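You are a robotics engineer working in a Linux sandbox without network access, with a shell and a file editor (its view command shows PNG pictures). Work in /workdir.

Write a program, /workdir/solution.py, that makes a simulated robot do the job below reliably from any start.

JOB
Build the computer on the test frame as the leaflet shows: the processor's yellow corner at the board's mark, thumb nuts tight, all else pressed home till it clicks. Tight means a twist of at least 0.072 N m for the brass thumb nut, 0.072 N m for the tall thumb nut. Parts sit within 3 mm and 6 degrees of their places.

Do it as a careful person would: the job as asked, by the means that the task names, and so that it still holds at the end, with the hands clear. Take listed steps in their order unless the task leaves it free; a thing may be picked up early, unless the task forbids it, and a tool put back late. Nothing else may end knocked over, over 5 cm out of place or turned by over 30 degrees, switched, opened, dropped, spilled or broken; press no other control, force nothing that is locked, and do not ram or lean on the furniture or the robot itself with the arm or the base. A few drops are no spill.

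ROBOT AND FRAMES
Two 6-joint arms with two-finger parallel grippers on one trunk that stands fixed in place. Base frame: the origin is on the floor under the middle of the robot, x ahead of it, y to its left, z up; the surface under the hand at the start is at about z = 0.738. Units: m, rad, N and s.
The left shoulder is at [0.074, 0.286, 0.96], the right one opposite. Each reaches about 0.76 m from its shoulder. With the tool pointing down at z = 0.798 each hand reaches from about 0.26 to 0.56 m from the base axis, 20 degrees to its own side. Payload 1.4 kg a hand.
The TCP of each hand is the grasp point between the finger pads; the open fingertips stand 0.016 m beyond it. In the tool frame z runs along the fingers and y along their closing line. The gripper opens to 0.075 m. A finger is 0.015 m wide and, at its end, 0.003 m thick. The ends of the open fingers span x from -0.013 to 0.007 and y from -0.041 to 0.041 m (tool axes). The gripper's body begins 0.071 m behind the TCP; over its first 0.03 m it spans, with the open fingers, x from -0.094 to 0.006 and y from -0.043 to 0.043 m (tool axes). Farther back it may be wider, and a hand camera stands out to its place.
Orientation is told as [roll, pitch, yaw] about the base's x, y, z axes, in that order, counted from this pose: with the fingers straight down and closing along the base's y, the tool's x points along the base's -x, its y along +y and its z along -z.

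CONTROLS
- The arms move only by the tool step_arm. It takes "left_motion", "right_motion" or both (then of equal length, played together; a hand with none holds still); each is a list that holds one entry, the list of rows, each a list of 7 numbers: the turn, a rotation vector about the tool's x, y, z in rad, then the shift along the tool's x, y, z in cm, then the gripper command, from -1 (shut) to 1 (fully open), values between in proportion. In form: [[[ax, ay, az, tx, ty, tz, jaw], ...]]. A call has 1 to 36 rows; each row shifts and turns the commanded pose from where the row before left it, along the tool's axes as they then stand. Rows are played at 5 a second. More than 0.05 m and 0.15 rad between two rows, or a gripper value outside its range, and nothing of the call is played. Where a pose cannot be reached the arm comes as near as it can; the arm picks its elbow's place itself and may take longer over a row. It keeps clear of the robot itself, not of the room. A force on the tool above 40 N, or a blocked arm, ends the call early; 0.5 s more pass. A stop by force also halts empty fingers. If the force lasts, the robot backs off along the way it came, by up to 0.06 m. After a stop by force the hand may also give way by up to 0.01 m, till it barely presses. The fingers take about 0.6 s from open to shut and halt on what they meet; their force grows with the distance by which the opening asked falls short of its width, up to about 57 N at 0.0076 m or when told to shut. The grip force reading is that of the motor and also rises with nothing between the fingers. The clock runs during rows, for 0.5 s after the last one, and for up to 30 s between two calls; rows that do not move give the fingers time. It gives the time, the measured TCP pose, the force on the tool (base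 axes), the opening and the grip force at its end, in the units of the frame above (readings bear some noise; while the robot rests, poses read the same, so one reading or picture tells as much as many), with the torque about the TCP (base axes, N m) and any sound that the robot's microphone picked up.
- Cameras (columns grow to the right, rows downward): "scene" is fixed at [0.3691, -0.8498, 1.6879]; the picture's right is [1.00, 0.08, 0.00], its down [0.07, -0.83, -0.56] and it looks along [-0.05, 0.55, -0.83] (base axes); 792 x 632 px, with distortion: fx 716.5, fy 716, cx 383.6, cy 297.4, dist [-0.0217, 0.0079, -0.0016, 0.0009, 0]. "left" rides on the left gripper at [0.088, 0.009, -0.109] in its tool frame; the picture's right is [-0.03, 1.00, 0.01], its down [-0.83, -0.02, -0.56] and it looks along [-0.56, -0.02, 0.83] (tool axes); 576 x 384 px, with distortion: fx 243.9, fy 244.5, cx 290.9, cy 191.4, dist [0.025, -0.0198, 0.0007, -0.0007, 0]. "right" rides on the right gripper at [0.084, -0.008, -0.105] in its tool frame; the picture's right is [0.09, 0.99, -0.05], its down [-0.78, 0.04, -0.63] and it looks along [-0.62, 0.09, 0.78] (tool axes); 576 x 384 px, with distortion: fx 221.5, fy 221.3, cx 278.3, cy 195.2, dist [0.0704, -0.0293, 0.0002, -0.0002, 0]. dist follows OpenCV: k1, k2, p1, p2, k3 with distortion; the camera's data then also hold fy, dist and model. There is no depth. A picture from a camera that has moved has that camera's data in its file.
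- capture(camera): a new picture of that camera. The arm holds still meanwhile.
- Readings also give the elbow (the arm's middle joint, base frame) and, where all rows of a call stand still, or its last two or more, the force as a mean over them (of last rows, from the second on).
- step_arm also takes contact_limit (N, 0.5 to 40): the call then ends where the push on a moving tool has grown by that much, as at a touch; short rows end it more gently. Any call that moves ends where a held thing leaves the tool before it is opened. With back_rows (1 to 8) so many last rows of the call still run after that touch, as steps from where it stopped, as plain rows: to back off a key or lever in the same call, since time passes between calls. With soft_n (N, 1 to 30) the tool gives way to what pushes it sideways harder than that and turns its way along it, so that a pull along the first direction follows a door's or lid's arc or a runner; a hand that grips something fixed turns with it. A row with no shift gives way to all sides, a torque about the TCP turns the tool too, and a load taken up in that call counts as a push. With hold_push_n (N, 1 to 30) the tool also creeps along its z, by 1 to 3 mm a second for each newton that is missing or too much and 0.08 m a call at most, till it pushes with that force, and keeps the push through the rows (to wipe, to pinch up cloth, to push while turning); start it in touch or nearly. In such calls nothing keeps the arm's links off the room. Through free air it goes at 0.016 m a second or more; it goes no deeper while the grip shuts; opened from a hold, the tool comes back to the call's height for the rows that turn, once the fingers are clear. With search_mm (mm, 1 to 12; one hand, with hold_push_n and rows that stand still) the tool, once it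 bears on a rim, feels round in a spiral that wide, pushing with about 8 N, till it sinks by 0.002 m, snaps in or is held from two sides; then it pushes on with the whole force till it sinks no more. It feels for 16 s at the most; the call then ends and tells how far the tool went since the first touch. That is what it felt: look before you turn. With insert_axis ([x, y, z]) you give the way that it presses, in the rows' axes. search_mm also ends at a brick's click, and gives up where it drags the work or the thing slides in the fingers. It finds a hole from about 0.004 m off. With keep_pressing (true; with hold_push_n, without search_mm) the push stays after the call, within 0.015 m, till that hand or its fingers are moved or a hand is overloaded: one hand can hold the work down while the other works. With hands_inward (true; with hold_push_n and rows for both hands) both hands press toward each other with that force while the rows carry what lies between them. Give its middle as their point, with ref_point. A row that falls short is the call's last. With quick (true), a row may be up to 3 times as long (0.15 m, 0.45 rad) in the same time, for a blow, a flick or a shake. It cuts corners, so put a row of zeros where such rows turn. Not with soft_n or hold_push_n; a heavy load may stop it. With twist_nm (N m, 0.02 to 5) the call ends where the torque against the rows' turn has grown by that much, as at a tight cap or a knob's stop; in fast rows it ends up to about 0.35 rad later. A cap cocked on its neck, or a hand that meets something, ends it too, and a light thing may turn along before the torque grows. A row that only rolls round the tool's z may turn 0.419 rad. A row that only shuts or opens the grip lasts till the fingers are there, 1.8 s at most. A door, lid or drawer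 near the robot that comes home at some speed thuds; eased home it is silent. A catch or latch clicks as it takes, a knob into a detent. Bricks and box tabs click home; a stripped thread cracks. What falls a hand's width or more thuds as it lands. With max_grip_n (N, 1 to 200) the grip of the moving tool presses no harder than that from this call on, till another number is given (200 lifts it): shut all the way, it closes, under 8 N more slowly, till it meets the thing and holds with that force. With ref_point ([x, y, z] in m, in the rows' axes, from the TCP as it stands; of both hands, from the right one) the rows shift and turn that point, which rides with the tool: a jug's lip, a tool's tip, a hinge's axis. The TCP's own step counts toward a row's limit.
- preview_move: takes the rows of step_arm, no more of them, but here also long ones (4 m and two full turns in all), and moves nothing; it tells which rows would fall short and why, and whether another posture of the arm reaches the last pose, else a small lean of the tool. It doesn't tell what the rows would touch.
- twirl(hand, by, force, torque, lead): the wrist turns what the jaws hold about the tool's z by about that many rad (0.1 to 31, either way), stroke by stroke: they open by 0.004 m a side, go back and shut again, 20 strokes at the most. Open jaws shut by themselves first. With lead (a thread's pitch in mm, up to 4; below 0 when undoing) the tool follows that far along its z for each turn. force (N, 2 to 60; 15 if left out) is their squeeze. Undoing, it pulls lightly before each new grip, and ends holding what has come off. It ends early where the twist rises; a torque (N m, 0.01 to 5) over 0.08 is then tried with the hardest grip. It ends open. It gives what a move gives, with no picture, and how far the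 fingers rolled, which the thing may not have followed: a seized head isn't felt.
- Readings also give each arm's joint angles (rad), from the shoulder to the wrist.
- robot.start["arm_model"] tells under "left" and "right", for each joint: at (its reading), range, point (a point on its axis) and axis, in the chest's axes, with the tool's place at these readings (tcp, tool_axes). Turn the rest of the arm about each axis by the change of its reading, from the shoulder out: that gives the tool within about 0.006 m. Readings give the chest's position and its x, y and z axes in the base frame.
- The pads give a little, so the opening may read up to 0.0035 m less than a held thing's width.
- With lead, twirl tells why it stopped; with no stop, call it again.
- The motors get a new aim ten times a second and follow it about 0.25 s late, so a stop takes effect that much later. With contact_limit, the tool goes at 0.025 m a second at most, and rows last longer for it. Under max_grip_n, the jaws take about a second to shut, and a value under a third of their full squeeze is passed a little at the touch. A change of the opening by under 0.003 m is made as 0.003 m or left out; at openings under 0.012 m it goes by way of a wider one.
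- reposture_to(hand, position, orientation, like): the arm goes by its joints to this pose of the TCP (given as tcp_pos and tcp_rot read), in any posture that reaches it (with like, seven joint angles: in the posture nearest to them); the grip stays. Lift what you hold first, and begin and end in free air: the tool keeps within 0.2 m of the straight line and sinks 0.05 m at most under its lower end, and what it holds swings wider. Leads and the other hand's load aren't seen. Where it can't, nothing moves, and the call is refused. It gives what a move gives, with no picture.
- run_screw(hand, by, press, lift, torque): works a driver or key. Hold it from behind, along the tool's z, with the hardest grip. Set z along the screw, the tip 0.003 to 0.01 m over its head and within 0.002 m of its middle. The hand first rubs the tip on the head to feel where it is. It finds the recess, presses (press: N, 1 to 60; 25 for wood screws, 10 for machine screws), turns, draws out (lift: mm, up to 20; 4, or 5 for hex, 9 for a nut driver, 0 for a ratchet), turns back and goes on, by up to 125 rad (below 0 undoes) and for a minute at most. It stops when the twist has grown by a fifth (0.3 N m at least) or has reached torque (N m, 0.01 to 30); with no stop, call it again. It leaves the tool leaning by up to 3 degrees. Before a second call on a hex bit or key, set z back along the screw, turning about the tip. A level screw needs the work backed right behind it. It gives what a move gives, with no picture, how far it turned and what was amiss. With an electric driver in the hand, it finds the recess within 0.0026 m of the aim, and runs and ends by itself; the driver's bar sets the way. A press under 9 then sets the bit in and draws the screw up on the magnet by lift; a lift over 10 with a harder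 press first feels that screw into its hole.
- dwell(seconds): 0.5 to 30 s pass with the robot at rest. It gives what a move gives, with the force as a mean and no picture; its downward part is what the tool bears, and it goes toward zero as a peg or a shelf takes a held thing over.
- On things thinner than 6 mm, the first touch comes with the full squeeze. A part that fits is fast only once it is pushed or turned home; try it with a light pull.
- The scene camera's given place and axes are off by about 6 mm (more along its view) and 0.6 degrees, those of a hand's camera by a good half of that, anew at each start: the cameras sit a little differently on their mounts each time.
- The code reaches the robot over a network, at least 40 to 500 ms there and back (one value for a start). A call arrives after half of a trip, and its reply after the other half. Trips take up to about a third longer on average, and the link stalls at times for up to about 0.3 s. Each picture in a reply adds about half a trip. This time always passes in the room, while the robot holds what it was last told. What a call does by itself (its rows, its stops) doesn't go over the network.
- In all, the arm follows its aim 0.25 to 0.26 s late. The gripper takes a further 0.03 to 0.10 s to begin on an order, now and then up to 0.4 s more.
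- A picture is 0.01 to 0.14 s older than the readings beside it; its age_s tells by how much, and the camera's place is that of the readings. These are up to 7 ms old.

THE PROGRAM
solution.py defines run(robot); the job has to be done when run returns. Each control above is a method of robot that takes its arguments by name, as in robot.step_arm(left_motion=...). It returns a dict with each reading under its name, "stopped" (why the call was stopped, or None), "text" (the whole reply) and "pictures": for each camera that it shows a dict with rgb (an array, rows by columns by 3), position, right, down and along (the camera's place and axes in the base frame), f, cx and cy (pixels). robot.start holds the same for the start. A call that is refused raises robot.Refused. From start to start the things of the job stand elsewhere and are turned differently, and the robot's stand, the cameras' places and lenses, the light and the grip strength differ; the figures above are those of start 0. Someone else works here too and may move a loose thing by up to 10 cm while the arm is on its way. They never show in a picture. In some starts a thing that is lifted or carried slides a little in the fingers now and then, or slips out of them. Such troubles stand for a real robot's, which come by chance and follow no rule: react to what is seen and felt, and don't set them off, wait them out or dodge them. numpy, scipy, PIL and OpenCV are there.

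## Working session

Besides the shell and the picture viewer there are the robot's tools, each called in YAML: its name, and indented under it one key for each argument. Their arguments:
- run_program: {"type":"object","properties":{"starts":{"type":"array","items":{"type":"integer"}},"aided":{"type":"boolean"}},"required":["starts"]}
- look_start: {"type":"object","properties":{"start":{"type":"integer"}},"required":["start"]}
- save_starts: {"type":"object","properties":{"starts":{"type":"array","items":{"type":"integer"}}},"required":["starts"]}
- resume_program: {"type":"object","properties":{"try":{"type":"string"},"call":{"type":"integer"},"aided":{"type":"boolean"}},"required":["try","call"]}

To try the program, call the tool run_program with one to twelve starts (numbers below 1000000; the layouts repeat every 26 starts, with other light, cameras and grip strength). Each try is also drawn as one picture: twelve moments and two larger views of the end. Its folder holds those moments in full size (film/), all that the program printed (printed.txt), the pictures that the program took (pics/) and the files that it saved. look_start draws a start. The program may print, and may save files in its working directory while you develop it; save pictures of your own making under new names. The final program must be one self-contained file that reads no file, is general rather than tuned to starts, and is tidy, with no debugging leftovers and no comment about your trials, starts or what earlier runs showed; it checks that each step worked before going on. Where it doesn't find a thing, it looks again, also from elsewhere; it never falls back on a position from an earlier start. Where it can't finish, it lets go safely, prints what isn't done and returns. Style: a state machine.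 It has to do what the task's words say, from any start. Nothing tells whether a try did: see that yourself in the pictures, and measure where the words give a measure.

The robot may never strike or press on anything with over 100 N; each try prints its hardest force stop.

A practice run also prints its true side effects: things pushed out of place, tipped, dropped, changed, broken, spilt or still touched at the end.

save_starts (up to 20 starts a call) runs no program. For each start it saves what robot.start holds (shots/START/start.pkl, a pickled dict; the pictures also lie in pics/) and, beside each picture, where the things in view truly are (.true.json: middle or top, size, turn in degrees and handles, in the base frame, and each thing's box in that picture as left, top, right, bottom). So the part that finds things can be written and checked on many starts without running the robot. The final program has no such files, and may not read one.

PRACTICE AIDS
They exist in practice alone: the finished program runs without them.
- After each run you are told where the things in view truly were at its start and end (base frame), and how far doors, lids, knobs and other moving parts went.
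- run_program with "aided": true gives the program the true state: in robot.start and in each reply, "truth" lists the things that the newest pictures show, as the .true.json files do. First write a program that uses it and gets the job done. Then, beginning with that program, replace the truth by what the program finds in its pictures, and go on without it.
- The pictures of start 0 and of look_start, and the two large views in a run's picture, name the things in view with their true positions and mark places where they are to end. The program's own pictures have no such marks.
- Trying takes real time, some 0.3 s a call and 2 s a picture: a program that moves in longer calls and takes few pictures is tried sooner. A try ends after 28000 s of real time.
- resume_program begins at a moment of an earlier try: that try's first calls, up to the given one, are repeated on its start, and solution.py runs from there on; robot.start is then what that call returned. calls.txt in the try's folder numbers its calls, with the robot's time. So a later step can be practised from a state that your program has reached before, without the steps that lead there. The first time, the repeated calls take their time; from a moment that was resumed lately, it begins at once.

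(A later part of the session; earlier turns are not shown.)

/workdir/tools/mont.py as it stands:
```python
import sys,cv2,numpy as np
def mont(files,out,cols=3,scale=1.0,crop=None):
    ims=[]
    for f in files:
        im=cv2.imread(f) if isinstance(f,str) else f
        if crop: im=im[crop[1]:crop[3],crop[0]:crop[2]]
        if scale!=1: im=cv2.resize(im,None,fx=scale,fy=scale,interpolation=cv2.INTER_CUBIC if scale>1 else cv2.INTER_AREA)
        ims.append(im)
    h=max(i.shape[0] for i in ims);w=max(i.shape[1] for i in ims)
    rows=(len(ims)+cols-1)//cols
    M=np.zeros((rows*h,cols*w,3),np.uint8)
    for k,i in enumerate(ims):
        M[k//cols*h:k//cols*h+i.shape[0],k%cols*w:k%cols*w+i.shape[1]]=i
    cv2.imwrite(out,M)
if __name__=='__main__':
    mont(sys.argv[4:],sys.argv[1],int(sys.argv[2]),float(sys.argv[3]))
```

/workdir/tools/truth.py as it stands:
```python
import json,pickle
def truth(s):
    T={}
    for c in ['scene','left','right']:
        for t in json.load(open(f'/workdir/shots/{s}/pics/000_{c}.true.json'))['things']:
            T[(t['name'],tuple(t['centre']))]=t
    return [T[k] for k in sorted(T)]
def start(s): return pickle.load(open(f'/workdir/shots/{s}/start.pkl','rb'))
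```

View /workdir/runs/004_start5/film.png

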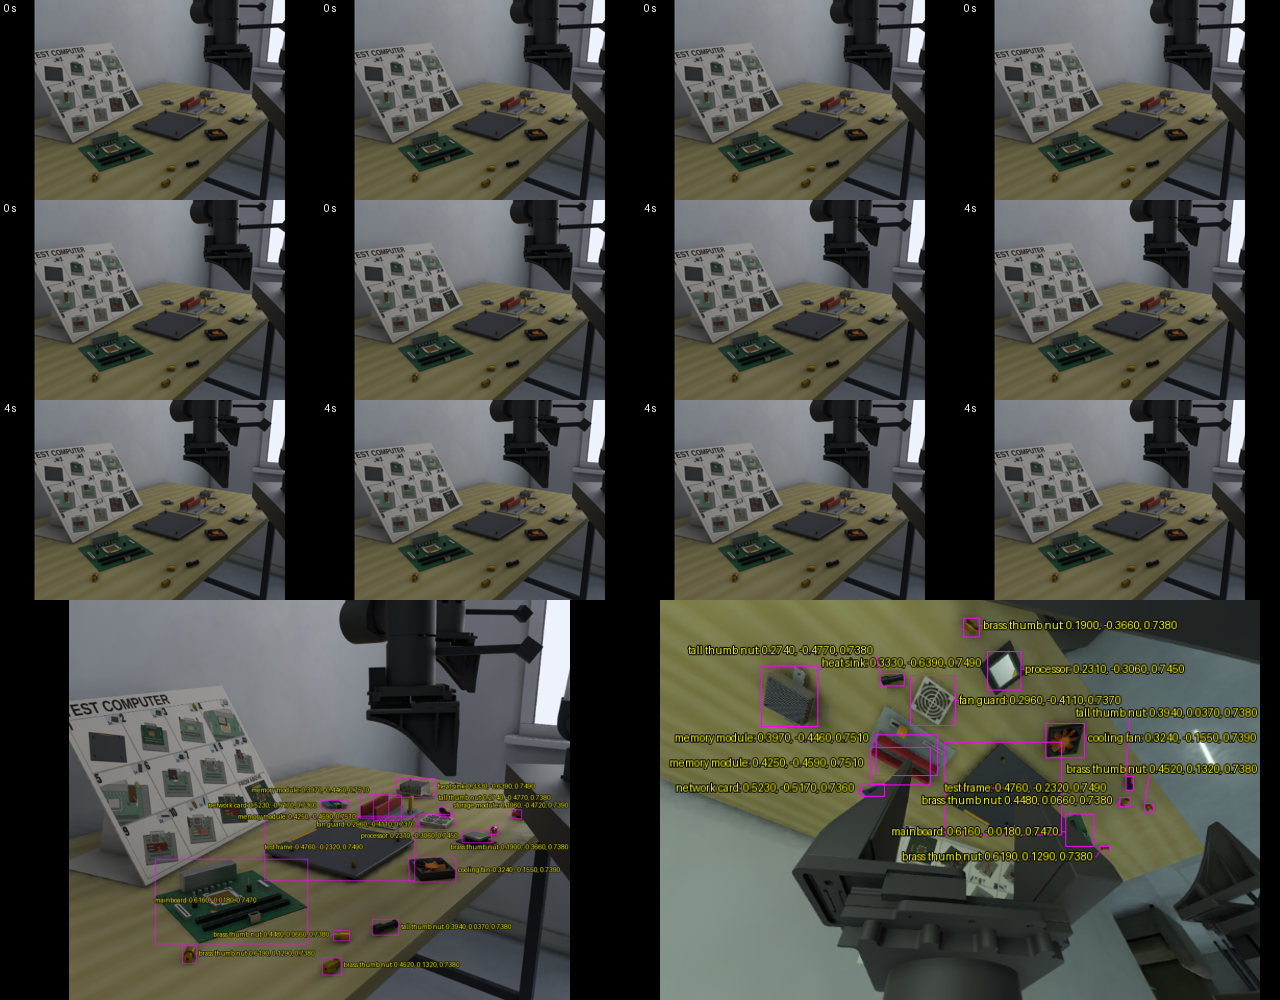

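```bash
cd /workdir; cat > /tmp/k.py <<'E'
import sys; sys.path.insert(0,'tools')
from truth import *
import numpy as np
from scipy.spatial.transform import Rotation as Ro
np.set_printoptions(precision=4,suppress=True,linewidth=160)
def tw(p,a,q):
    T=np.eye(4); R=Ro.from_rotvec(np.array(a)/np.linalg.norm(a)*q).as_matrix(); T[:3,:3]=R; T[:3,3]=np.array(p)-R@np.array(p); return T
for h in ['left','right']:
    A=[]
    for s in range(26):
        m=start(s)['arm_model'][h]
        T=np.eye(4); out=[]
        for j in [0,1,3,4,5,6]:
            out.append(np.r_[(T@np.r_[m['point'][j],1])[:3],T[:3,:3]@m['axis'][j]])
            T=T@tw(m['point'][j],m['axis'][j],{0:0,1:0,3:np.pi/2,4:np.pi/2,5:np.pi/2,6:0}[j]-m['at'][j])
        R=T[:3,:3]@np.array(m['tool_axes']).T
        out.append(np.r_[(T@np.r_[m['tcp'],1])[:3],R[:,2]]); out.append(np.r_[R[:,0],R[:,1]])
        A.append(out)
    A=np.array(A); print(h); print(A.mean(0)); print(A.std(0).max(), m['range'])
for s in range(12):
    d=start(s)
    for h in ['left','right']:
        R=Ro.from_euler('xyz',d[h+'_tcp_rot']).as_matrix()@np.diag([-1,1,-1])
        p=d['pictures'][h]
        print(s,h,R.T@(p['position']-d[h+'_tcp_pos']),R.T@p['right'],R.T@p['along'],p['f'],p['cx'],p['cy'],p['dist'])
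E
python3 /tmp/k.py
```

```text
left
[[ 0.06    0.3    -0.0409  0.      0.     -1.    ]
 [ 0.08    0.3    -0.      0.      1.      0.    ]
 [ 0.08    0.3     0.264   0.      1.      0.    ]
 [ 0.325   0.3     0.324   0.      1.      0.    ]
 [ 0.3645  0.3     0.25    1.     -0.      0.    ]
 [ 0.325   0.3     0.2147 -0.      0.      1.    ]
 [ 0.281   0.3     0.0837  0.     -0.     -1.    ]
 [-1.      0.     -0.      0.      1.     -0.    ]]
9.818778226719743e-05 [[-2.58309, 3.01942], [-1.53589, 2.05949], [0.0, 0.0], [0.03491, 3.05433], [-1.53589, 1.53589], [0.03491, 3.10669], [-2.05949, 2.05949]]
right
[[ 0.06   -0.3    -0.0409  0.      0.      1.    ]
 [ 0.08   -0.3    -0.      0.      1.      0.    ]
 [ 0.08   -0.3     0.264   0.      1.     -0.    ]
 [ 0.325  -0.3     0.324   0.      1.      0.    ]
 [ 0.3645 -0.3     0.25   -1.      0.      0.    ]
 [ 0.325  -0.3     0.2147 -0.     -0.     -1.    ]
 [ 0.281  -0.3     0.0837 -0.     -0.     -1.    ]
 [-1.      0.      0.      0.      1.     -0.    ]]
0.00010596156364027509 [[-2.58309, 3.01942], [-1.53589, 2.05949], [0.0, 0.0], [0.03491, 3.05433], [-1.53589, 1.53589], [0.03491, 3.10669], [-2.05949, 2.05949]]
0 left [ 0.0877  0.0103 -0.1089] [-0.0301  0.9996  0.0086] [-0.5564 -0.0237  0.8305] 243.9 290.9 191.4 [ 0.025  -0.0198  0.0007 -0.0007  0.    ]
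0 right [ 0.0854 -0.0072 -0.1042] [ 0.0896  0.9949 -0.0475] [-0.6212  0.0931  0.778 ] 221.5 278.3 195.2 [ 0.0704 -0.0293  0.0002 -0.0002  0.    ]
1 left [ 0.0817  0.0032 -0.1097] [-0.0921  0.994   0.0585] [-0.5506 -0.0998  0.8287] 261.5 294.0 188.9 [ 0.0239 -0.0319 -0.0016 -0.0008  0.    ]
1 right [ 0.0796 -0.0116 -0.1087] [ 0.0126  0.9981 -0.0595] [-0.6097  0.0547  0.7907] 250.8 277.0 196.9 [ 0.0477 -0.0292 -0.0015 -0.0007  0.    ]
2 left [ 0.078   0.0087 -0.1068] [-0.0274  0.9985  0.0478] [-0.6371 -0.0543  0.7689] 237.4 295.3 188.6 [0.0425 0.0053 0.0016 0.0015 0.    ]
2 right [ 0.0809 -0.0095 -0.1049] [ 0.0957  0.9912 -0.0909] [-0.6603  0.1316  0.7394] 224.4 287.3 184.1 [ 0.0198 -0.0118 -0.0013 -0.0017  0.    ]
3 left [ 0.0839  0.0053 -0.1101] [-0.1047  0.9919 -0.0731] [-0.6674 -0.0156  0.7446] 231.4 293.5 203.5 [ 0.0676 -0.0197 -0.002  -0.0003  0.    ]
3 right [ 0.0802 -0.0031 -0.1078] [0.1281 0.987  0.0968] [-0.5455 -0.0114  0.838 ] 239.8 276.5 185.2 [ 0.0329 -0.0139 -0.     -0.0003  0.    ]
4 left [ 0.0829  0.004  -0.11  ] [-0.1095  0.9929 -0.0463] [-0.5809 -0.0262  0.8134] 244.4 292.8 196.5 [0.0165 0.0123 0.002  0.0014 0.    ]
4 right [ 0.0861 -0.0071 -0.1066] [0.1542 0.9878 0.0206] [-0.6013  0.0772  0.7953] 214.1 292.0 195.1 [ 0.0314 -0.0109  0.0007  0.0013  0.    ]
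5 left [ 0.0833  0.0059 -0.1101] [-0.1089  0.992   0.0651] [-0.6527 -0.1209  0.748 ] 224.3 286.9 191.3 [ 0.0267 -0.0032 -0.0008  0.0023  0.    ]
5 right [ 0.0794 -0.0111 -0.1087] [0.1415 0.99   0.0035] [-0.6323  0.0876  0.7698] 203.8 287.4 192.7 [ 0.0447 -0.0119 -0.0001 -0.0006  0.    ]
6 left [ 0.0834  0.0055 -0.1103] [-0.1677  0.9841 -0.0597] [-0.5769 -0.0488  0.8154] 249.4 294.5 190.4 [ 0.0329 -0.0269  0.0014  0.002   0.    ]
6 right [ 0.0872 -0.0111 -0.1081] [ 0.067   0.9929 -0.0988] [-0.5458  0.1192  0.8294] 230.2 288.3 202.3 [ 0.053  -0.0077 -0.0005 -0.0003  0.    ]
7 left [ 0.078   0.0082 -0.1064] [0.0017 0.9995 0.0312] [-0.6599 -0.0224  0.751 ] 205.7 278.8 192.2 [0.0153 0.003  0.0006 0.0011 0.    ]
7 right [ 0.0797 -0.0089 -0.1078] [ 0.1266  0.9903 -0.0576] [-0.5572  0.119   0.8218] 226.7 303.7 180.6 [ 0.0779 -0.0165  0.0019  0.0013  0.    ]
8 left [ 0.0862  0.0135 -0.1081] [-0.1339  0.9894 -0.0571] [-0.5657 -0.0289  0.8241] 223.3 289.0 188.2 [ 0.0778 -0.0171  0.0008  0.0002  0.    ]
8 right [ 0.0887 -0.0024 -0.1092] [0.0507 0.9977 0.0446] [-0.5853 -0.0065  0.8109] 225.2 276.2 197.2 [ 0.0304  0.0053  0.001  -0.0001  0.    ]
9 left [ 0.084   0.0048 -0.1085] [-0.1389  0.9899 -0.0307] [-0.6633 -0.07    0.7451] 196.7 282.8 190.7 [ 0.0484 -0.0151  0.0007  0.0008  0.    ]
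9 right [ 0.0849 -0.0084 -0.105 ] [0.04   0.9988 0.0272] [-0.6629  0.0062  0.7486] 250.2 287.3 183.8 [ 0.0485 -0.0208 -0.0016  0.0002  0.    ]
10 left [ 0.0816  0.0049 -0.1106] [-0.0906  0.9923  0.0842] [-0.5537 -0.1206  0.8239] 186.2 305.3 192.6 [ 0.0595 -0.0028 -0.0006  0.0007  0.    ]
10 right [ 0.0838 -0.0099 -0.1049] [0.1394 0.9883 0.0621] [-0.6723  0.0483  0.7387] 238.4 294.7 191.8 [ 0.0084  0.0053 -0.002  -0.0009  0.    ]
11 left [ 0.081   0.0067 -0.1098] [-0.0708  0.9935  0.0886] [-0.6304 -0.1133  0.768 ] 227.3 279.5 192.5 [ 0.0542 -0.0117  0.0013 -0.0001  0.    ]
11 right [ 0.0853 -0.0127 -0.1047] [ 0.0704  0.994  -0.0835] [-0.5563  0.1086  0.8237] 250.9 293.4 182.8 [ 0.0054  0.0119 -0.0004  0.0002  0.    ]
```

```bash
cd /workdir; mkdir -p dev; cat > dev/base0.py <<'E'
"""early exploration helpers"""
import numpy as np, pickle, time
from scipy.spatial.transform import Rotation
np.set_printoptions(precision=4,suppress=True,linewidth=170)
FLIP=np.diag([-1.,1,-1])
def rx(a): return Rotation.from_rotvec([a,0,0]).as_matrix()
def ry(a): return Rotation.from_rotvec([0,a,0]).as_matrix()
def rz(a): return Rotation.from_rotvec([0,0,a]).as_matrix()
def pose(R=None,p=(0,0,0)):
    T=np.eye(4)
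    if R is not None: T[:3,:3]=R
    T[:3,3]=p; return T
def inv(T): return pose(T[:3,:3].T,-T[:3,:3].T@T[:3,3])
def rotvec(R): return Rotation.from_matrix(R[:3,:3]).as_rotvec()
BASE={'left':np.array([.06,.3,.96]),'right':np.array([.06,-.3,.96])}
LO=np.array([-2.58,-1.536,.035-np.pi/2,-1.536-np.pi/2,-1.536,-2.059]); HI=np.array([2.58,2.059,3.054-np.pi/2,1.536-np.pi/2,1.536,2.059])
def links(h,q):
    out=[];T=pose(rz(q[0]),BASE[h]);out.append(T)
    for R,p in ((ry(q[1]),(.02,0,0)),(ry(q[2]),(0,0,.264)),(ry(q[3]),(.245,0,.06)),(rx(q[4]),(0,0,-.074)),(rz(q[5]),(0,0,0)),(FLIP,(-.044,0,-.1663))):
        T=T@pose(R,p);out.append(T)
    return out
def fk(h,q): return links(h,q)[-1]
def ik(h,T,margin=0.03):
    W=T[:3,3]+T[:3,:3]@[-.044,0,-.1663]-BASE[h]
    a1=np.arctan2(W[1],W[0])
    M=rz(-a1)@T[:3,:3]@FLIP
    a5=np.arcsin(-M[1,2]); p=np.arctan2(M[0,2],M[2,2]); a6=np.arctan2(M[1,0],M[1,1])
    x=np.hypot(W[0],W[1])-.02+.074*np.sin(p); z=W[2]+.074*np.cos(p)
    L1,L2=.264,np.hypot(.245,.06); c=(x*x+z*z-L1*L1-L2*L2)/(2*L1*L2)
    if abs(c)>0.985: return None
    e=np.arccos(c)
    a2=np.arctan2(x,z)-np.arctan2(L2*np.sin(e),L1+L2*np.cos(e))
    a3=e-np.arctan2(.245,.06)
    q=np.array([a1,a2,a3,p-a2-a3,a5,a6])
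    if np.any(q<LO+margin) or np.any(q>HI-margin): return None
    return q
def readq(h,r):
    q=np.array(r[h+'_joint angles'])[[0,1,3,4,5,6]]-np.array([0,0,1,1,1,0])*np.pi/2
    return q*([-1,1,1,1,1,1] if h=='left' else [1,1,1,1,-1,-1])
def readT(h,r): return pose(Rotation.from_euler('xyz',r[h+'_tcp_rot']).as_matrix()@FLIP,r[h+'_tcp_pos'])
def camT(p):
    u,_,v=np.linalg.svd(np.c_[p['right'],p['down'],p['along']]); return pose(u@v,p['position'])
class Bot:
    def __init__(s,robot):
        s.robot=robot; s.r=robot.start; s.cmd={h:readT(h,s.r) for h in BASE}; s.jaw={h:1. for h in BASE}
        s.log=[]
        s.mount={h:inv(s.cmd[h])@camT(robot.capture(camera=h)['pictures'][h]) for h in BASE}
    def T(s,h): return readT(h,s.r)
    def play(s,h,Ts,**kw):
        rows=[];c=s.cmd[h]
        for T in Ts:
            D=inv(c)@T; rows.append([*map(float,rotvec(D)),*map(float,D[:3,3]*100),float(s.jaw[h])]); c=T
        for i in range(0,len(rows),36):
            s.r=s.robot.step_arm(**{h+'_motion':[rows[i:i+36]]},**kw)
            if s.r['stopped']:
                print('STOP',s.r['stopped']); s.cmd[h]=s.T(h); return False
        s.cmd[h]=c; return True
    def line(s,h,T,step=.04,**kw):
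        A=s.cmd[h]; D=inv(A)@T; w=rotvec(D)
        n=int(max(np.linalg.norm(D[:3,3])/step,np.linalg.norm(w)/.13))+1
        return s.play(h,[A@pose(Rotation.from_rotvec(w*k/n).as_matrix(),D[:3,3]*k/n) for k in range(1,n+1)],**kw)
    def joint(s,h,T):
        q0=ik(h,s.cmd[h],-.2); q1=ik(h,T,0)
        if q0 is None: q0=readq(h,s.r)
        for n in range(1,200):
            Ts=[fk(h,q0+(q1-q0)*k/n) for k in range(n+1)]
            if all(np.linalg.norm((inv(a)@b)[:3,3])<.04 and np.linalg.norm(rotvec(inv(a)@b))<.13 for a,b in zip(Ts,Ts[1:])): break
        return s.play(h,Ts[1:])
    def snap(s,cam,tag=''):
        r=s.robot.capture(camera=cam); p=r['pictures'][cam]
        s.log.append(dict(tag=tag,cam=cam,pic=p,r={k:v for k,v in s.r.items() if k!='pictures'},cmd=dict(s.cmd),truth=r.get('truth')))
        return p
    def save(s,name='log.pkl'): pickle.dump(s.log,open(name,'wb'))
    def err(s,h):
        T=s.T(h); C=s.cmd[h]; return np.r_[(T[:3,3]-C[:3,3])*1000,np.degrees(rotvec(T[:3,:3]@C[:3,:3].T))].round(2)
E
cat > solution.py <<'E'
import sys; sys.path.insert(0,'/workdir/dev')
from base0 import *
def run(robot):
    b=Bot(robot); h='left'
    b.joint(h,pose(FLIP,(.42,.3,.86)))
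    def show(t):
        print(t,b.err(h),'dq',((ik(h,b.T(h),-1)-ik(h,b.cmd[h],-1))*1000).round(1),b.r[h+'_force'])
    show('arr')
    for i in range(3): b.play(h,[b.cmd[h]]); show('zero')
    for ax in range(3):
        for sg in (1,-1):
            for i in range(6):
                d=np.zeros(3); d[ax]=sg*.001
                b.play(h,[pose(None,d)@b.cmd[h]]); show(f'ax{ax} {sg}')
    for p in [(.35,.1,.85),(.3,.45,.85),(.5,.3,.82),(.42,.3,.86)]:
        b.joint(h,pose(FLIP,p)); show(p)
E
```

```text
(no output)
```

run_program:
  starts: [23]
  aided: true

```text
start 23: the program ran to its end; ended at 45 s after 46 calls; force stops 0; side effects: none; picture: runs/005_start23/film.png
truly, at the start (base frame, m): test frame middle [0.469, 0.077, 0.752], turned -2.0 degrees; mainboard middle [0.554, 0.351, 0.75], turned 7.0 degrees; processor middle [0.398, -0.119, 0.748], turned 99.0 degrees; heat sink middle [0.715, -0.247, 0.752], turned 69.0 degrees; brass thumb nut middle [0.338, 0.227, 0.74], turned 171.0 degrees; brass thumb nut middle [0.403, 0.423, 0.74], turned -65.0 degrees; brass thumb nut middle [0.342, -0.202, 0.74], turned 95.0 degrees; brass thumb nut middle [0.513, 0.463, 0.74], turned -157.0 degrees; storage module middle [0.41, -0.397, 0.741], turned 39.0 degrees; tall thumb nut middle [0.404, -0.252, 0.74], turned 62.0 degrees; tall thumb nut middle [0.363, 0.347, 0.74], turned -6.0 degrees; cooling fan middle [0.31, -0.298, 0.741], turned -76.0 degrees; fan guard middle [0.429, -0.326, 0.739], turned 144.0 degrees; memory module middle [0.553, -0.212, 0.754], turned 79.0 degrees; memory module middle [0.605, -0.218, 0.754], turned -113.0 degrees; network card middle [0.496, -0.064, 0.739], turned -23.0 degrees
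truly, at the end (base frame, m): test frame middle [0.469, 0.077, 0.752], turned -2.0 degrees; mainboard middle [0.554, 0.351, 0.75], turned 7.0 degrees; processor middle [0.398, -0.119, 0.748], turned 99.0 degrees; heat sink middle [0.715, -0.247, 0.752], turned 69.0 degrees; brass thumb nut middle [0.338, 0.227, 0.74], turned 171.0 degrees; brass thumb nut middle [0.403, 0.423, 0.74], turned -65.0 degrees; brass thumb nut middle [0.342, -0.202, 0.74], turned 95.0 degrees; brass thumb nut middle [0.513, 0.463, 0.74], turned -157.0 degrees; storage module middle [0.41, -0.397, 0.741], turned 39.0 degrees; tall thumb nut middle [0.404, -0.252, 0.74], turned 62.0 degrees; tall thumb nut middle [0.363, 0.347, 0.74], turned -6.0 degrees; cooling fan middle [0.31, -0.298, 0.741], turned -76.0 degrees; fan guard middle [0.429, -0.326, 0.739], turned 144.0 degrees; memory module middle [0.553, -0.212, 0.754], turned 79.0 degrees; memory module middle [0.605, -0.218, 0.754], turned -113.0 degrees; network card middle [0.496, -0.064, 0.739], turned -23.0 degrees
  8.2] [4.3, -0.5, -0.6]
ax1 1 [-1.3   0.6  -2.    0.8   0.57  0.17] dq [-3.9  7.2 -1.2  4.  14.   6.9] [3.5, -1.1, -0.4]
ax1 1 [-1.2  -0.1  -2.1   0.8   0.57  0.17] dq [-5.7  7.6 -1.5  3.8 14.   8.7] [4.4, -0.5, 0.1]
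ax1 1 [-1.2   0.   -2.3   0.8   0.57  0.17] dq [-5.4  7.8 -1.   3.1 14.1  8.4] [2.2, -1.2, -0.4]
ax1 -1 [-1.1   0.6  -2.3   0.8   0.57  0.17] dq [-3.9  8.3 -1.7  3.4 14.1  6.9] [3.9, -0.1, -0.6]
ax1 -1 [-1.    1.4  -2.3   0.8   0.57  0.17] dq [-2.   8.7 -2.4  3.6 14.   5. ] [3.4, -0.9, -0.3]
ax1 -1 [-1.2   1.8  -2.1   0.8   0.57  0.11] dq [-1.1  7.7 -1.6  3.9 14.   3.1] [3.1, 0.4, -0.1]
ax1 -1 [-1.3   2.5  -2.1   0.8   0.63 -0.  ] dq [ 0.4  8.2 -2.3  5.  14.1 -0.4] [3.0, 0.5, 0.5]
ax1 -1 [-1.3   3.1  -2.3   0.8   0.63 -0.  ] dq [ 1.9  8.5 -1.9  4.4 14.  -1.9] [3.1, 0.1, -0.3]
ax1 -1 [-1.3   4.   -2.3   0.8   0.63 -0.  ] dq [ 4.1  8.5 -1.9  4.4 14.  -4.1] [2.1, 0.2, -1.1]
ax2 1 [-1.5   3.9  -3.2   0.8   0.69 -0.  ] dq [ 3.9  9.8 -0.1  2.2 14.  -3.9] [2.1, 0.7, -0.4]
ax2 1 [-1.6   3.9  -4.1   0.8   0.69 -0.  ] dq [ 3.9 10.6  2.5 -1.1 14.  -3.9] [2.3, 0.1, -0.7]
ax2 1 [-1.7   3.9  -5.    0.8   0.69 -0.  ] dq [ 3.9 11.3  5.1 -4.4 14.  -3.9] [2.1, 0.3, -1.2]
ax2 1 [-1.7   3.9  -6.    0.8   0.69 -0.  ] dq [ 3.9 12.5  7.3 -7.9 14.  -3.9] [1.8, 0.7, -0.2]
ax2 1 [-2.2   3.8  -6.3   0.8   0.92 -0.01] dq [ 3.6 14.7  5.7 -4.5 14.1 -3.6] [-3.2, 0.5, -1.9]
ax2 1 [-2.4   3.8  -6.9   0.8   0.92 -0.01] dq [ 3.6 14.7  8.4 -7.1 14.1 -3.6] [-0.2, 0.3, -1.8]
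ax2 -1 [-2.    3.8  -5.8   0.8   0.8  -0.01] dq [ 3.6 13.   6.1 -5.1 14.1 -3.6] [3.8, 0.8, -1.1]
ax2 -1 [-2.1   3.8  -5.    0.8   0.92 -0.01] dq [ 3.6 13.5  2.2  0.2 14.1 -3.6] [2.2, 0.5, -1.1]
ax2 -1 [-2.    3.8  -4.1   0.8   0.8  -0.01] dq [ 3.6 10.9  2.3  0.7 14.1 -3.6] [2.4, 1.0, -0.9]
ax2 -1 [-1.8   3.8  -3.2   0.8   0.8  -0.01] dq [ 3.6 10.6 -0.9  4.3 14.1 -3.6] [1.6, 0.3, -0.4]
ax2 -1 [-1.8   3.9  -2.4   0.8   0.8  -0.01] dq [ 3.9  9.6 -2.7  7.  14.1 -3.9] [2.5, 0.9, 0.1]
ax2 -1 [-1.4   3.9  -1.5   0.8   0.69 -0.  ] dq [ 3.9  8.1 -4.4  8.2 14.  -3.9] [2.3, 0.2, 0.6]
(0.35, 0.1, 0.85) [-0.2   1.7  -3.3   0.69  0.69 -0.29] dq [ 1.2 16.4 -9.5  9.5  4.2 -6.2] [6.1, -3.7, -1.2]
(0.3, 0.45, 0.85) [-0.4   1.2  -1.    0.4   0.92  0.23] dq [ -2.7  13.1 -10.1   8.   13.6   6.7] [4.0, 1.9, -0.5]
(0.5, 0.3, 0.82) [ 1.7   2.8   4.6   0.28 -0.97 -0.28] dq [  3.7 -17.7  11.6 -11.    4.9  -8.6] [-10.5, 0.4, 0.1]
(0.42, 0.3, 0.86) [-0.6   1.4  -3.1   0.29  0.69 -0.29] dq [ 0.8 13.  -5.8  4.7  5.1 -5.8] [6.4, 0.9, 0.8]
```

```bash
cd /workdir; head -22 runs/005_start23/printed.txt
```

```text
arr [ 1.7   0.4   5.5   0.8  -0.92  0.18] dq [ -4.5 -15.4  -1.    0.6  14.1   7.5] [-4.1, -0.1, 1.0]
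zero [ 1.2   1.3   4.5   0.8  -0.8   0.29] dq [ -2.  -14.2   1.5  -1.2  14.1   7. ] [-1.3, -0.2, 1.4]
zero [ 1.2   1.3   4.5   0.8  -0.8   0.29] dq [ -2.  -14.2   1.5  -1.2  14.1   7. ] [-0.6, -0.7, 2.3]
zero [ 1.2   1.3   4.5   0.8  -0.8   0.29] dq [ -2.  -14.2   1.5  -1.2  14.1   7. ] [-1.1, -1.3, 0.9]
ax0 1 [ 0.    1.4   3.8   0.8  -0.57  0.29] dq [ -1.8 -14.    4.9  -0.8  14.1   6.8] [-2.4, -1.1, 0.1]
ax0 1 [-1.4   1.4   3.    0.8  -0.4   0.29] dq [ -1.8 -15.4  11.1  -2.5  14.    6.8] [-7.1, -0.4, -0.4]
ax0 1 [-1.1   1.4   2.3   0.8  -0.4   0.17] dq [ -2.  -13.5  10.9  -4.4  14.    5. ] [-5.4, -0.7, 0.2]
ax0 1 [-0.1   1.    2.3   0.8  -0.57  0.23] dq [ -2.9 -12.6   9.   -6.3  14.1   6.9] [-4.7, 0.1, -0.2]
ax0 1 [ 0.1   1.5   2.3   0.8  -0.57  0.29] dq [ -1.5 -11.9   7.9  -5.9  14.1   6.5] [-5.0, -0.6, -0.3]
ax0 1 [ 0.3   1.1   2.4   0.8  -0.69  0.23] dq [ -2.6 -13.1   9.2  -8.   14.1   6.6] [-4.9, -0.2, -0.4]
ax0 -1 [ 1.6   1.4   2.5   0.8  -0.8   0.18] dq [ -2.  -10.3   3.8  -7.5  14.1   5. ] [-0.7, -1.5, 0.2]
ax0 -1 [ 2.7   1.2   2.5   0.8  -0.8   0.18] dq [-2.5 -6.2 -2.9 -4.9 14.1  5.5] [1.8, -0.6, 1.3]
ax0 -1 [ 2.8   1.6   2.    0.8  -0.69  0.29] dq [-1.3 -3.3 -5.1 -3.5 14.1  6.3] [6.1, -2.1, 1.1]
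ax0 -1 [ 0.8   1.4   0.1   0.8  -0.17  0.23] dq [-1.9  0.1 -1.  -2.  14.   5.9] [3.2, -0.5, 0.5]
ax0 -1 [ 0.3   1.5  -0.9   0.8   0.17  0.17] dq [-1.7  5.2 -3.9  1.8 14.   4.7] [3.4, -0.9, 0.7]
ax0 -1 [ 0.1   1.5  -1.8   0.8   0.4   0.17] dq [-1.7  9.3 -6.1  3.9 14.   4.7] [2.8, -0.7, 0.4]
ax1 1 [ 0.    0.6  -1.8   0.8   0.4   0.17] dq [-3.9  9.  -5.5  3.6 14.   6.9] [3.8, 0.0, 0.3]
ax1 1 [-0.2   0.1  -1.5   0.8   0.4   0.11] dq [-5.3  7.8 -4.9  4.1 14.   7.3] [3.8, -1.1, 0.1]
ax1 1 [-1.2   0.1  -2.1   0.8   0.57  0.17] dq [-5.2  7.7 -1.6  3.9 14.   8.2] [4.3, -0.5, -0.6]
ax1 1 [-1.3   0.6  -2.    0.8   0.57  0.17] dq [-3.9  7.2 -1.2  4.  14.   6.9] [3.5, -1.1, -0.4]
ax1 1 [-1.2  -0.1  -2.1   0.8   0.57  0.17] dq [-5.7  7.6 -1.5  3.8 14.   8.7] [4.4, -0.5, 0.1]
ax1 1 [-1.2   0.   -2.3   0.8   0.57  0.17] dq [-5.4  7.8 -1.   3.1 14.1  8.4] [2.2, -1.2, -0.4]
```

```bash
cd /workdir; cat >> dev/base0.py <<'E'
def hand_pts(b,h):
    P=[(x,y,z) for x in(-.013,.007) for y in(-.041,.041) for z in(.016,)]+[(x,y,-.071) for x in(-.094,.006) for y in(-.05,.05)]
    c=b.mount[h][:3,3]
    P+=[c+d for d in np.r_[np.eye(3),-np.eye(3)]*.02]
    return np.array(P)
def views(b,h,target,dists,zmin,pix=(0,-.3),leans=range(-30,61,15),rolls=(-30,0,30)):
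    out=[];P=hand_pts(b,h)
    for yaw in range(0,360,15):
      for lean in leans:
        for roll in rolls:
          R=rz(np.radians(yaw))@ry(-np.radians(lean))@rx(np.radians(roll))@FLIP
          C=pose(R)@b.mount[h]; d=C[:3,:3]@np.r_[pix,1]; d/=np.linalg.norm(d)
          for dist in dists:
            T=pose(R,np.array(target)-d*dist-C[:3,3])
            if (P@R.T+T[:3,3])[:,2].min()<zmin or d[2]>-.15: continue
            q=ik(h,T,.06)
            if q is None: continue
            out.append((T,d,dist,q)); break
    return out
def spread(V,n):
    if not V: return []
    sel=[min(V,key=lambda v:v[1][2]+v[2])]
    while len(sel)<n:
        sel.append(max(V,key=lambda v:min(np.linalg.norm(v[1]-s[1]) for s in sel)-2*v[2]))
    return sorted(sel,key=lambda v:v[3][5])
def hop(b,h,T,up=.05):
    def raised(T):
        for u in (up,up/2,0):
          for back in (0,.03,.06):
            r=T[:3,3]-BASE[h]; r[2]=0; r/=np.linalg.norm(r)
            U=pose(None,np.array([0,0,u])-r*back)@T
            if ik(h,U) is not None: return U
        return T
    b.joint(h,raised(b.cmd[h])); b.joint(h,raised(T)); b.joint(h,T)
E
cat > solution.py <<'E'
import sys; sys.path[:0]=['/workdir/dev','/workdir/tools']
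from base0 import *
from truth import truth
def run(robot):
    b=Bot(robot)
    TT=truth(23); zt=.734
    home=dict(b.cmd)
    b.joint('right',pose(FLIP,(.3,-.4,1.0)))
    for h in ('left','right'):
        seen=set()
        for t in TT:
            c=np.array(t['centre'])
            if (c[1]>0)!=(h=='left') or t['name'] in seen: continue
            seen.add(t['name'])
            big=t['name'] in('mainboard','test frame','memory module')
            V=views(b,h,c,np.arange(.14 if big else .08,.25,.01),zt+(.06 if h=='right' or big else .045))
            for v in spread(V,12 if big else 6):
                hop(b,h,v[0],.03); b.snap(h,t['name']); print(len(b.log)-1,t['name'],v[1],v[2])
        b.joint(h,pose(FLIP,(.3,.4 if h=='left' else -.4,1.0)))
    b.snap('scene')
    b.save()
E
```

```text
(no output)
```

run_program:
  starts: [23]
  aided: true

```text
start 23: the program ran to its end; ended at 446 s after 390 calls; force stops 0; side effects: none; picture: runs/006_start23/film.png
truly, at the start (base frame, m): test frame middle [0.469, 0.077, 0.752], turned -2.0 degrees; mainboard middle [0.554, 0.351, 0.75], turned 7.0 degrees; processor middle [0.398, -0.119, 0.748], turned 99.0 degrees; heat sink middle [0.715, -0.247, 0.752], turned 69.0 degrees; brass thumb nut middle [0.338, 0.227, 0.74], turned 171.0 degrees; brass thumb nut middle [0.403, 0.423, 0.74], turned -65.0 degrees; brass thumb nut middle [0.342, -0.202, 0.74], turned 95.0 degrees; brass thumb nut middle [0.513, 0.463, 0.74], turned -157.0 degrees; storage module middle [0.41, -0.397, 0.741], turned 39.0 degrees; tall thumb nut middle [0.404, -0.252, 0.74], turned 62.0 degrees; tall thumb nut middle [0.363, 0.347, 0.74], turned -6.0 degrees; cooling fan middle [0.31, -0.298, 0.741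], turned -76.0 degrees; fan guard middle [0.429, -0.326, 0.739], turned 144.0 degrees; memory module middle [0.553, -0.212, 0.754], turned 79.0 degrees; memory module middle [0.605, -0.218, 0.754], turned -113.0 degrees; network card middle [0.496, -0.064, 0.739], turned -23.0 degrees
truly, at the end (base frame, m): test frame middle [0.469, 0.077, 0.752], turned -2.0 degrees; mainboard middle [0.554, 0.351, 0.75], turned 7.0 degrees; processor middle [0.398, -0.119, 0.748], turned 99.0 degrees; heat sink middle [0.715, -0.247, 0.752], turned 69.0 degrees; brass thumb nut middle [0.338, 0.227, 0.74], turned 171.0 degrees; brass thumb nut middle [0.403, 0.423, 0.74], turned -65.0 degrees; brass thumb nut middle [0.342, -0.202, 0.74], turned 95.0 degrees; brass thumb nut middle [0.513, 0.463, 0.74], turned -157.0 degrees; storage module middle [0.461, -0.458, 0.741], turned 39.0 degrees; tall thumb nut middle [0.404, -0.252, 0.74], turned 62.0 degrees; tall thumb nut middle [0.363, 0.347, 0.74], turned -6.0 degrees; cooling fan middle [0.31, -0.298, 0.741], turned -76.0 degrees; fan guard middle [0.429, -0.326, 0.739], turned 144.0 degrees; memory module middle [0.553, -0.212, 0.754], turned 79.0 degrees; memory module middle [0.605, -0.218, 0.754], turned -113.0 degrees; network card middle [0.496, -0.064, 0.739], turned -23.0 degrees
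9999999999992
56 heat sink [ 0.8757 -0.1707 -0.4516] 0.16999999999999996
57 heat sink [ 0.7119  0.3913 -0.5832] 0.19999999999999996
58 heat sink [ 0.4209  0.822  -0.3836] 0.20999999999999996
59 heat sink [ 0.4209  0.0789 -0.9037] 0.21999999999999992
60 memory module [-0.0206 -0.3155 -0.9487] 0.17000000000000004
61 memory module [ 0.0618 -0.7429 -0.6666] 0.16000000000000003
62 memory module [ 0.4985 -0.7399 -0.4516] 0.16000000000000003
63 memory module [ 0.326  -0.4411 -0.8361] 0.17000000000000004
64 memory module [ 0.8017 -0.3915 -0.4516] 0.16000000000000003
65 memory module [ 0.545   0.0618 -0.8361] 0.17000000000000004
66 memory module [ 0.8901  0.0618 -0.4516] 0.16000000000000003
67 memory module [ 0.5857  0.6731 -0.4516] 0.16000000000000003
68 memory module [ 0.219   0.5029 -0.8361] 0.17000000000000004
69 memory module [ 0.1707  0.8757 -0.4516] 0.16000000000000003
70 memory module [-0.0736  0.0361 -0.9966] 0.19000000000000006
71 memory module [-0.2519  0.7016 -0.6666] 0.16000000000000003
72 network card [ 0.4985 -0.7399 -0.4516] 0.18999999999999995
73 network card [ 0.8757 -0.1707 -0.4516] 0.18999999999999995
74 network card [ 0.5105  0.2007 -0.8361] 0.18999999999999995
75 network card [ 0.3915  0.8017 -0.4516] 0.18999999999999995
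76 network card [-0.0805  0.0158 -0.9966] 0.19999999999999996
77 network card [-0.4249  0.6125 -0.6666] 0.18999999999999995
78 processor [ 0.4985 -0.7399 -0.4516] 0.16999999999999996
79 processor [ 0.5029 -0.219  -0.8361] 0.17999999999999994
80 processor [ 0.8438  0.29   -0.4516] 0.16999999999999996
81 processor [ 0.3417  0.4291 -0.8361] 0.17999999999999994
82 processor [-0.0457  0.0681 -0.9966] 0.18999999999999995
83 processor [-0.0618  0.8901 -0.4516] 0.16999999999999996
84 storage module [-0.219  -0.5029 -0.8361] 0.17999999999999994
85 storage module [ 0.0618 -0.8901 -0.4516] 0.18999999999999995
86 storage module [ 0.4291 -0.3417 -0.8361] 0.17999999999999994
87 storage module [ 0.8757 -0.1707 -0.4516] 0.18999999999999995
88 storage module [ 0.0539  0.0618 -0.9966] 0.19999999999999996
89 storage module [ 0.3915  0.8017 -0.4516] 0.18999999999999995
90 tall thumb nut [-0.0814 -0.5425 -0.8361] 0.17999999999999994
91 tall thumb nut [ 0.29   -0.8438 -0.4516] 0.18999999999999995
92 tall thumb nut [ 0.8901  0.0618 -0.4516] 0.18999999999999995
93 tall thumb nut [ 0.0539  0.0618 -0.9966] 0.19999999999999996
94 tall thumb nut [ 0.4816  0.569  -0.6666] 0.17999999999999994
95 tall thumb nut [-0.0618  0.8901 -0.4516] 0.18999999999999995
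```

```bash
cd /workdir; ls -la --time-style=full-iso runs/006_start23 | head; awk '{print $1,$2,$3}' runs/006_start23/printed.txt | awk '{if($2!=p){print};p=$2}'; cat > tools/lv.py <<'E'
import sys,pickle,cv2,numpy as np
sys.path.insert(0,'/workdir/tools')
from mont import mont
L=pickle.load(open(sys.argv[1],'rb'))
idx=eval(sys.argv[2]); cols=int(sys.argv[3]); sc=float(sys.argv[4]); crop=eval(sys.argv[5]) if len(sys.argv)>5 else None
ims=[]
for i in idx:
    im=L[i]['pic']['rgb'][:,:,::-1].copy()
    if crop: im=im[crop[1]:crop[3],crop[0]:crop[2]]
    im=cv2.resize(im,None,fx=sc,fy=sc,interpolation=cv2.INTER_CUBIC)
    im=(255*(im/255.)**.75).astype(np.uint8)
    cv2.putText(im,str(i),(5,20),0,.7,(0,255,255),2); ims.append(im)
mont(ims,'/workdir/v/a.png',cols)
E
python3 tools/lv.py runs/006_start23/log.pkl 'range(6,18)' 3 1.1
```

```text
total 65560
drwxr-xr-x 4 agent agent     4096 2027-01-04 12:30:59.486863741 +0000 .
drwxr-xr-x 6 agent agent     4096 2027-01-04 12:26:51.462853279 +0000 ..
-rw-r--r-- 1 agent agent     7890 1970-01-01 00:00:00.000000000 +0000 calls.txt
drwxr-xr-x 2 agent agent     4096 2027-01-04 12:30:59.458863739 +0000 film
-rw-r--r-- 1 agent agent  1190561 1970-01-01 00:00:00.000000000 +0000 film.png
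-rw-r--r-- 1 agent agent 65895262 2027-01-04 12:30:51.306863396 +0000 log.pkl
drwxr-xr-x 2 agent agent    12288 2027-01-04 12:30:51.196466473 +0000 pics
-rw-r--r-- 1 agent agent     5906 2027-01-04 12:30:49.966863339 +0000 printed.txt
-rw-r--r-- 1 agent agent      854 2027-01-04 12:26:51.466928425 +0000 solution.py
0 brass thumb
6 mainboard [-0.1836
18 tall thumb
24 test frame
36 brass thumb
42 cooling fan
48 fan guard
54 heat sink
60 memory module
72 network card
78 processor [
84 storage module
90 tall thumb
```

View /workdir/v/a.png

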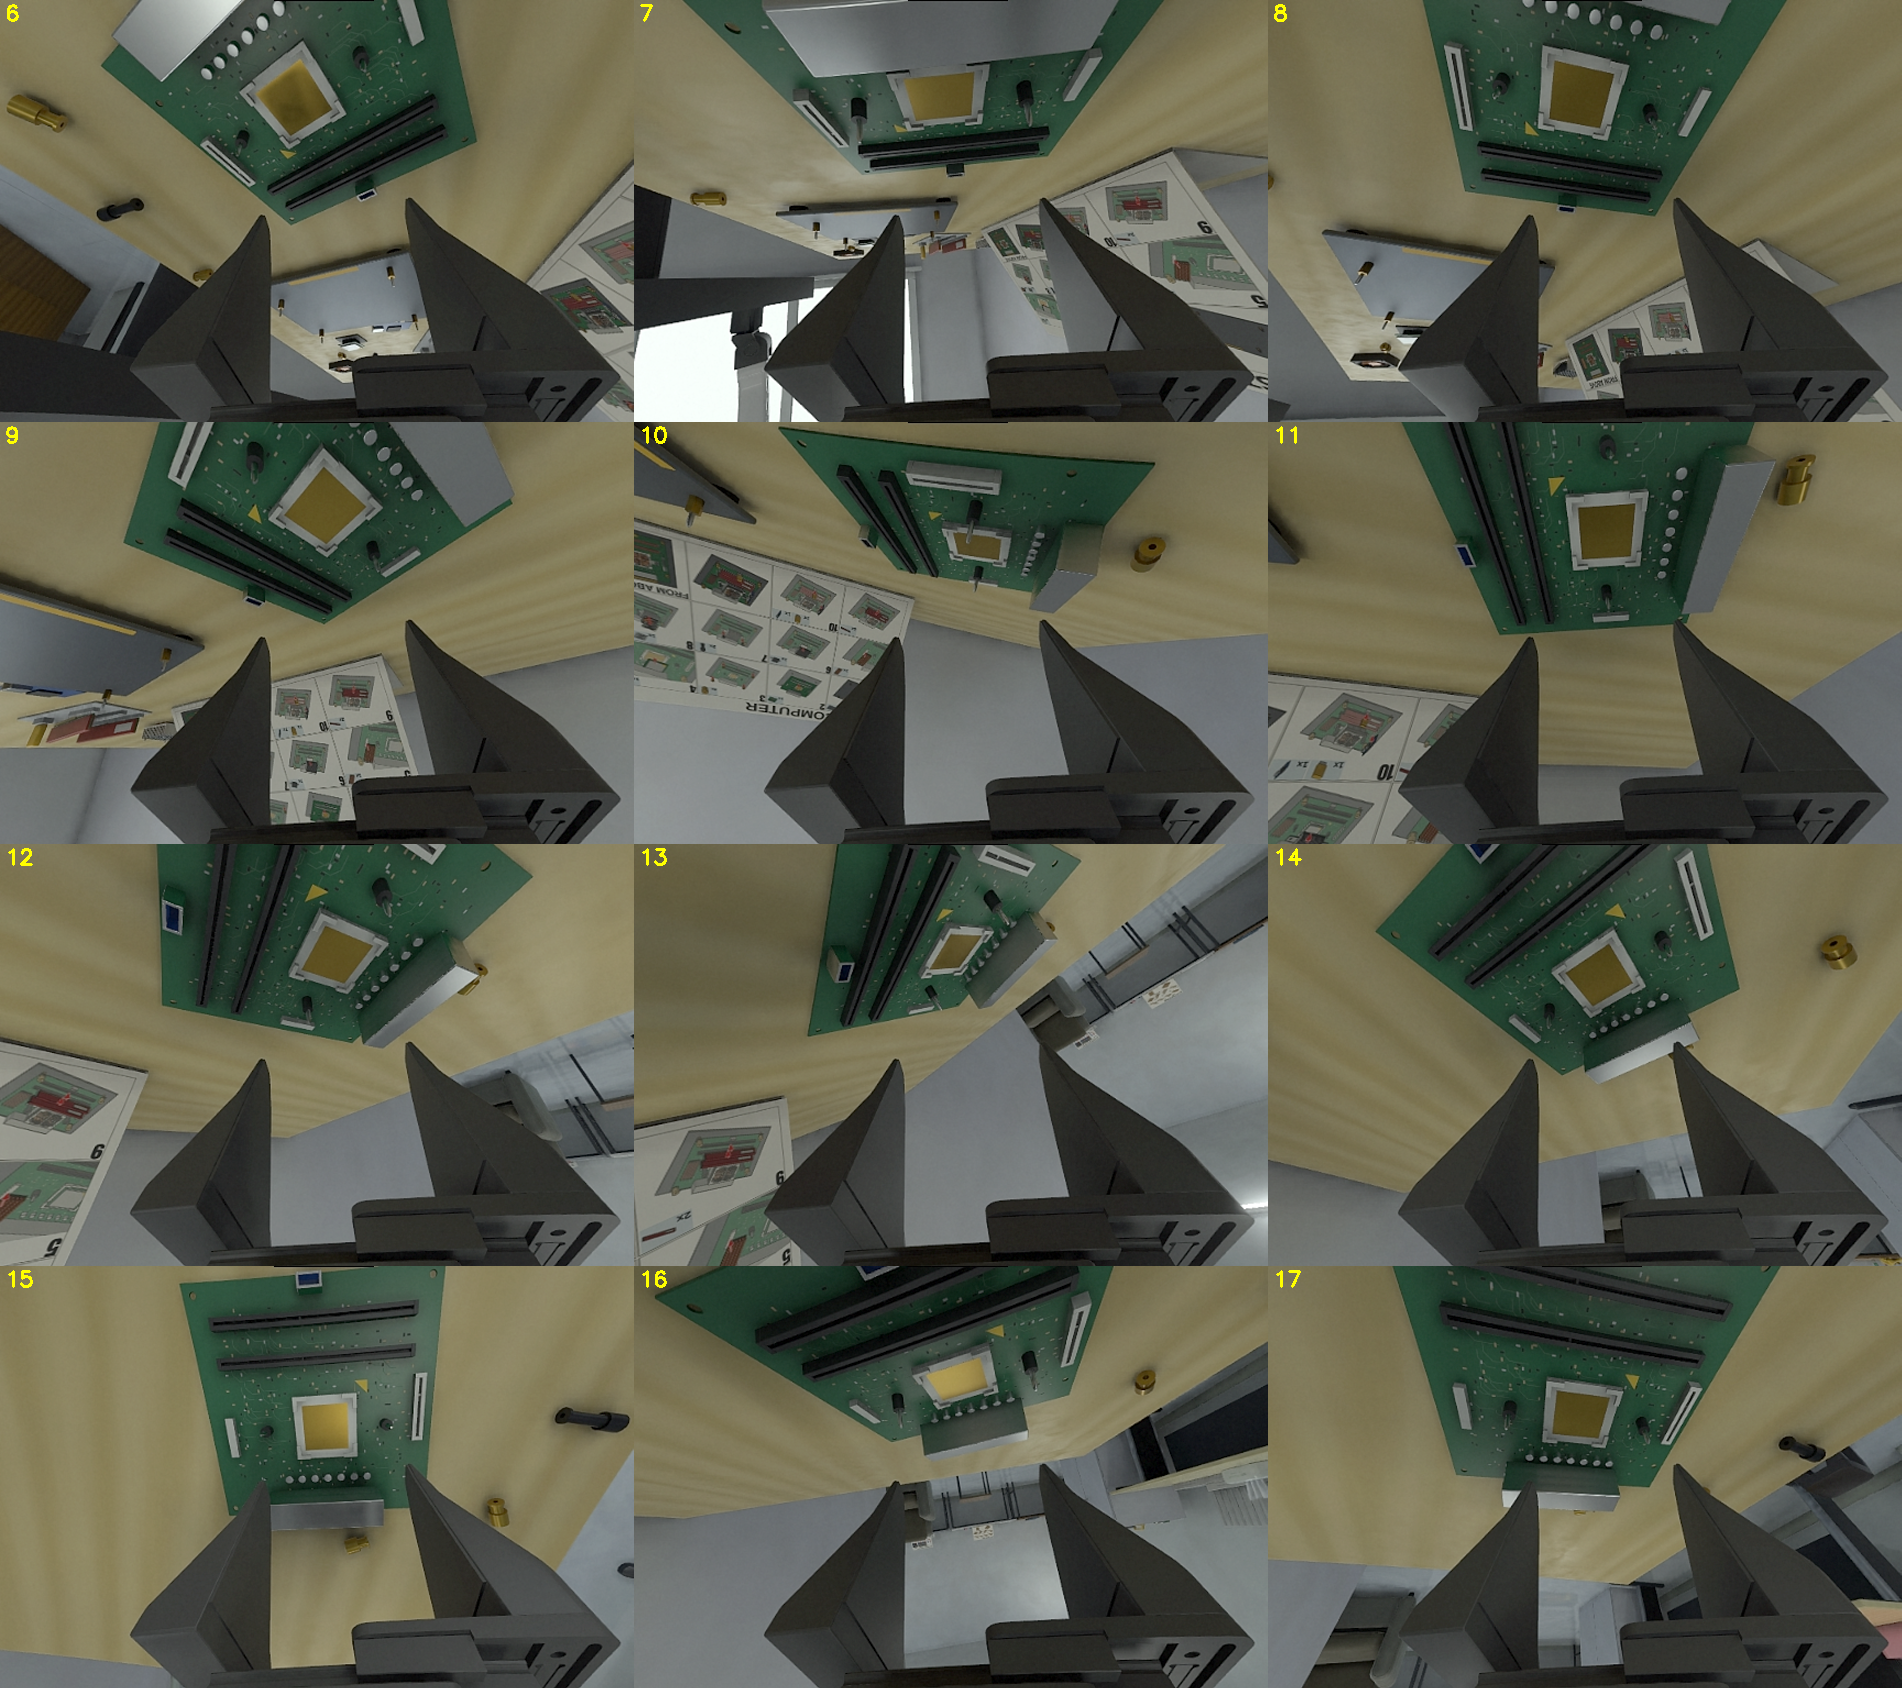

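```bash
cd /workdir; python3 tools/lv.py runs/006_start23/log.pkl '[60,62,64,65,66,69,70,71]' 2 2.3 '(90,20,490,220)'; cp v/a.png v/b.png; python3 tools/lv.py runs/006_start23/log.pkl 'list(range(42,60))+list(range(72,90))' 6 2.2 '(215,60,365,190)'
```

```text
(no output)
```

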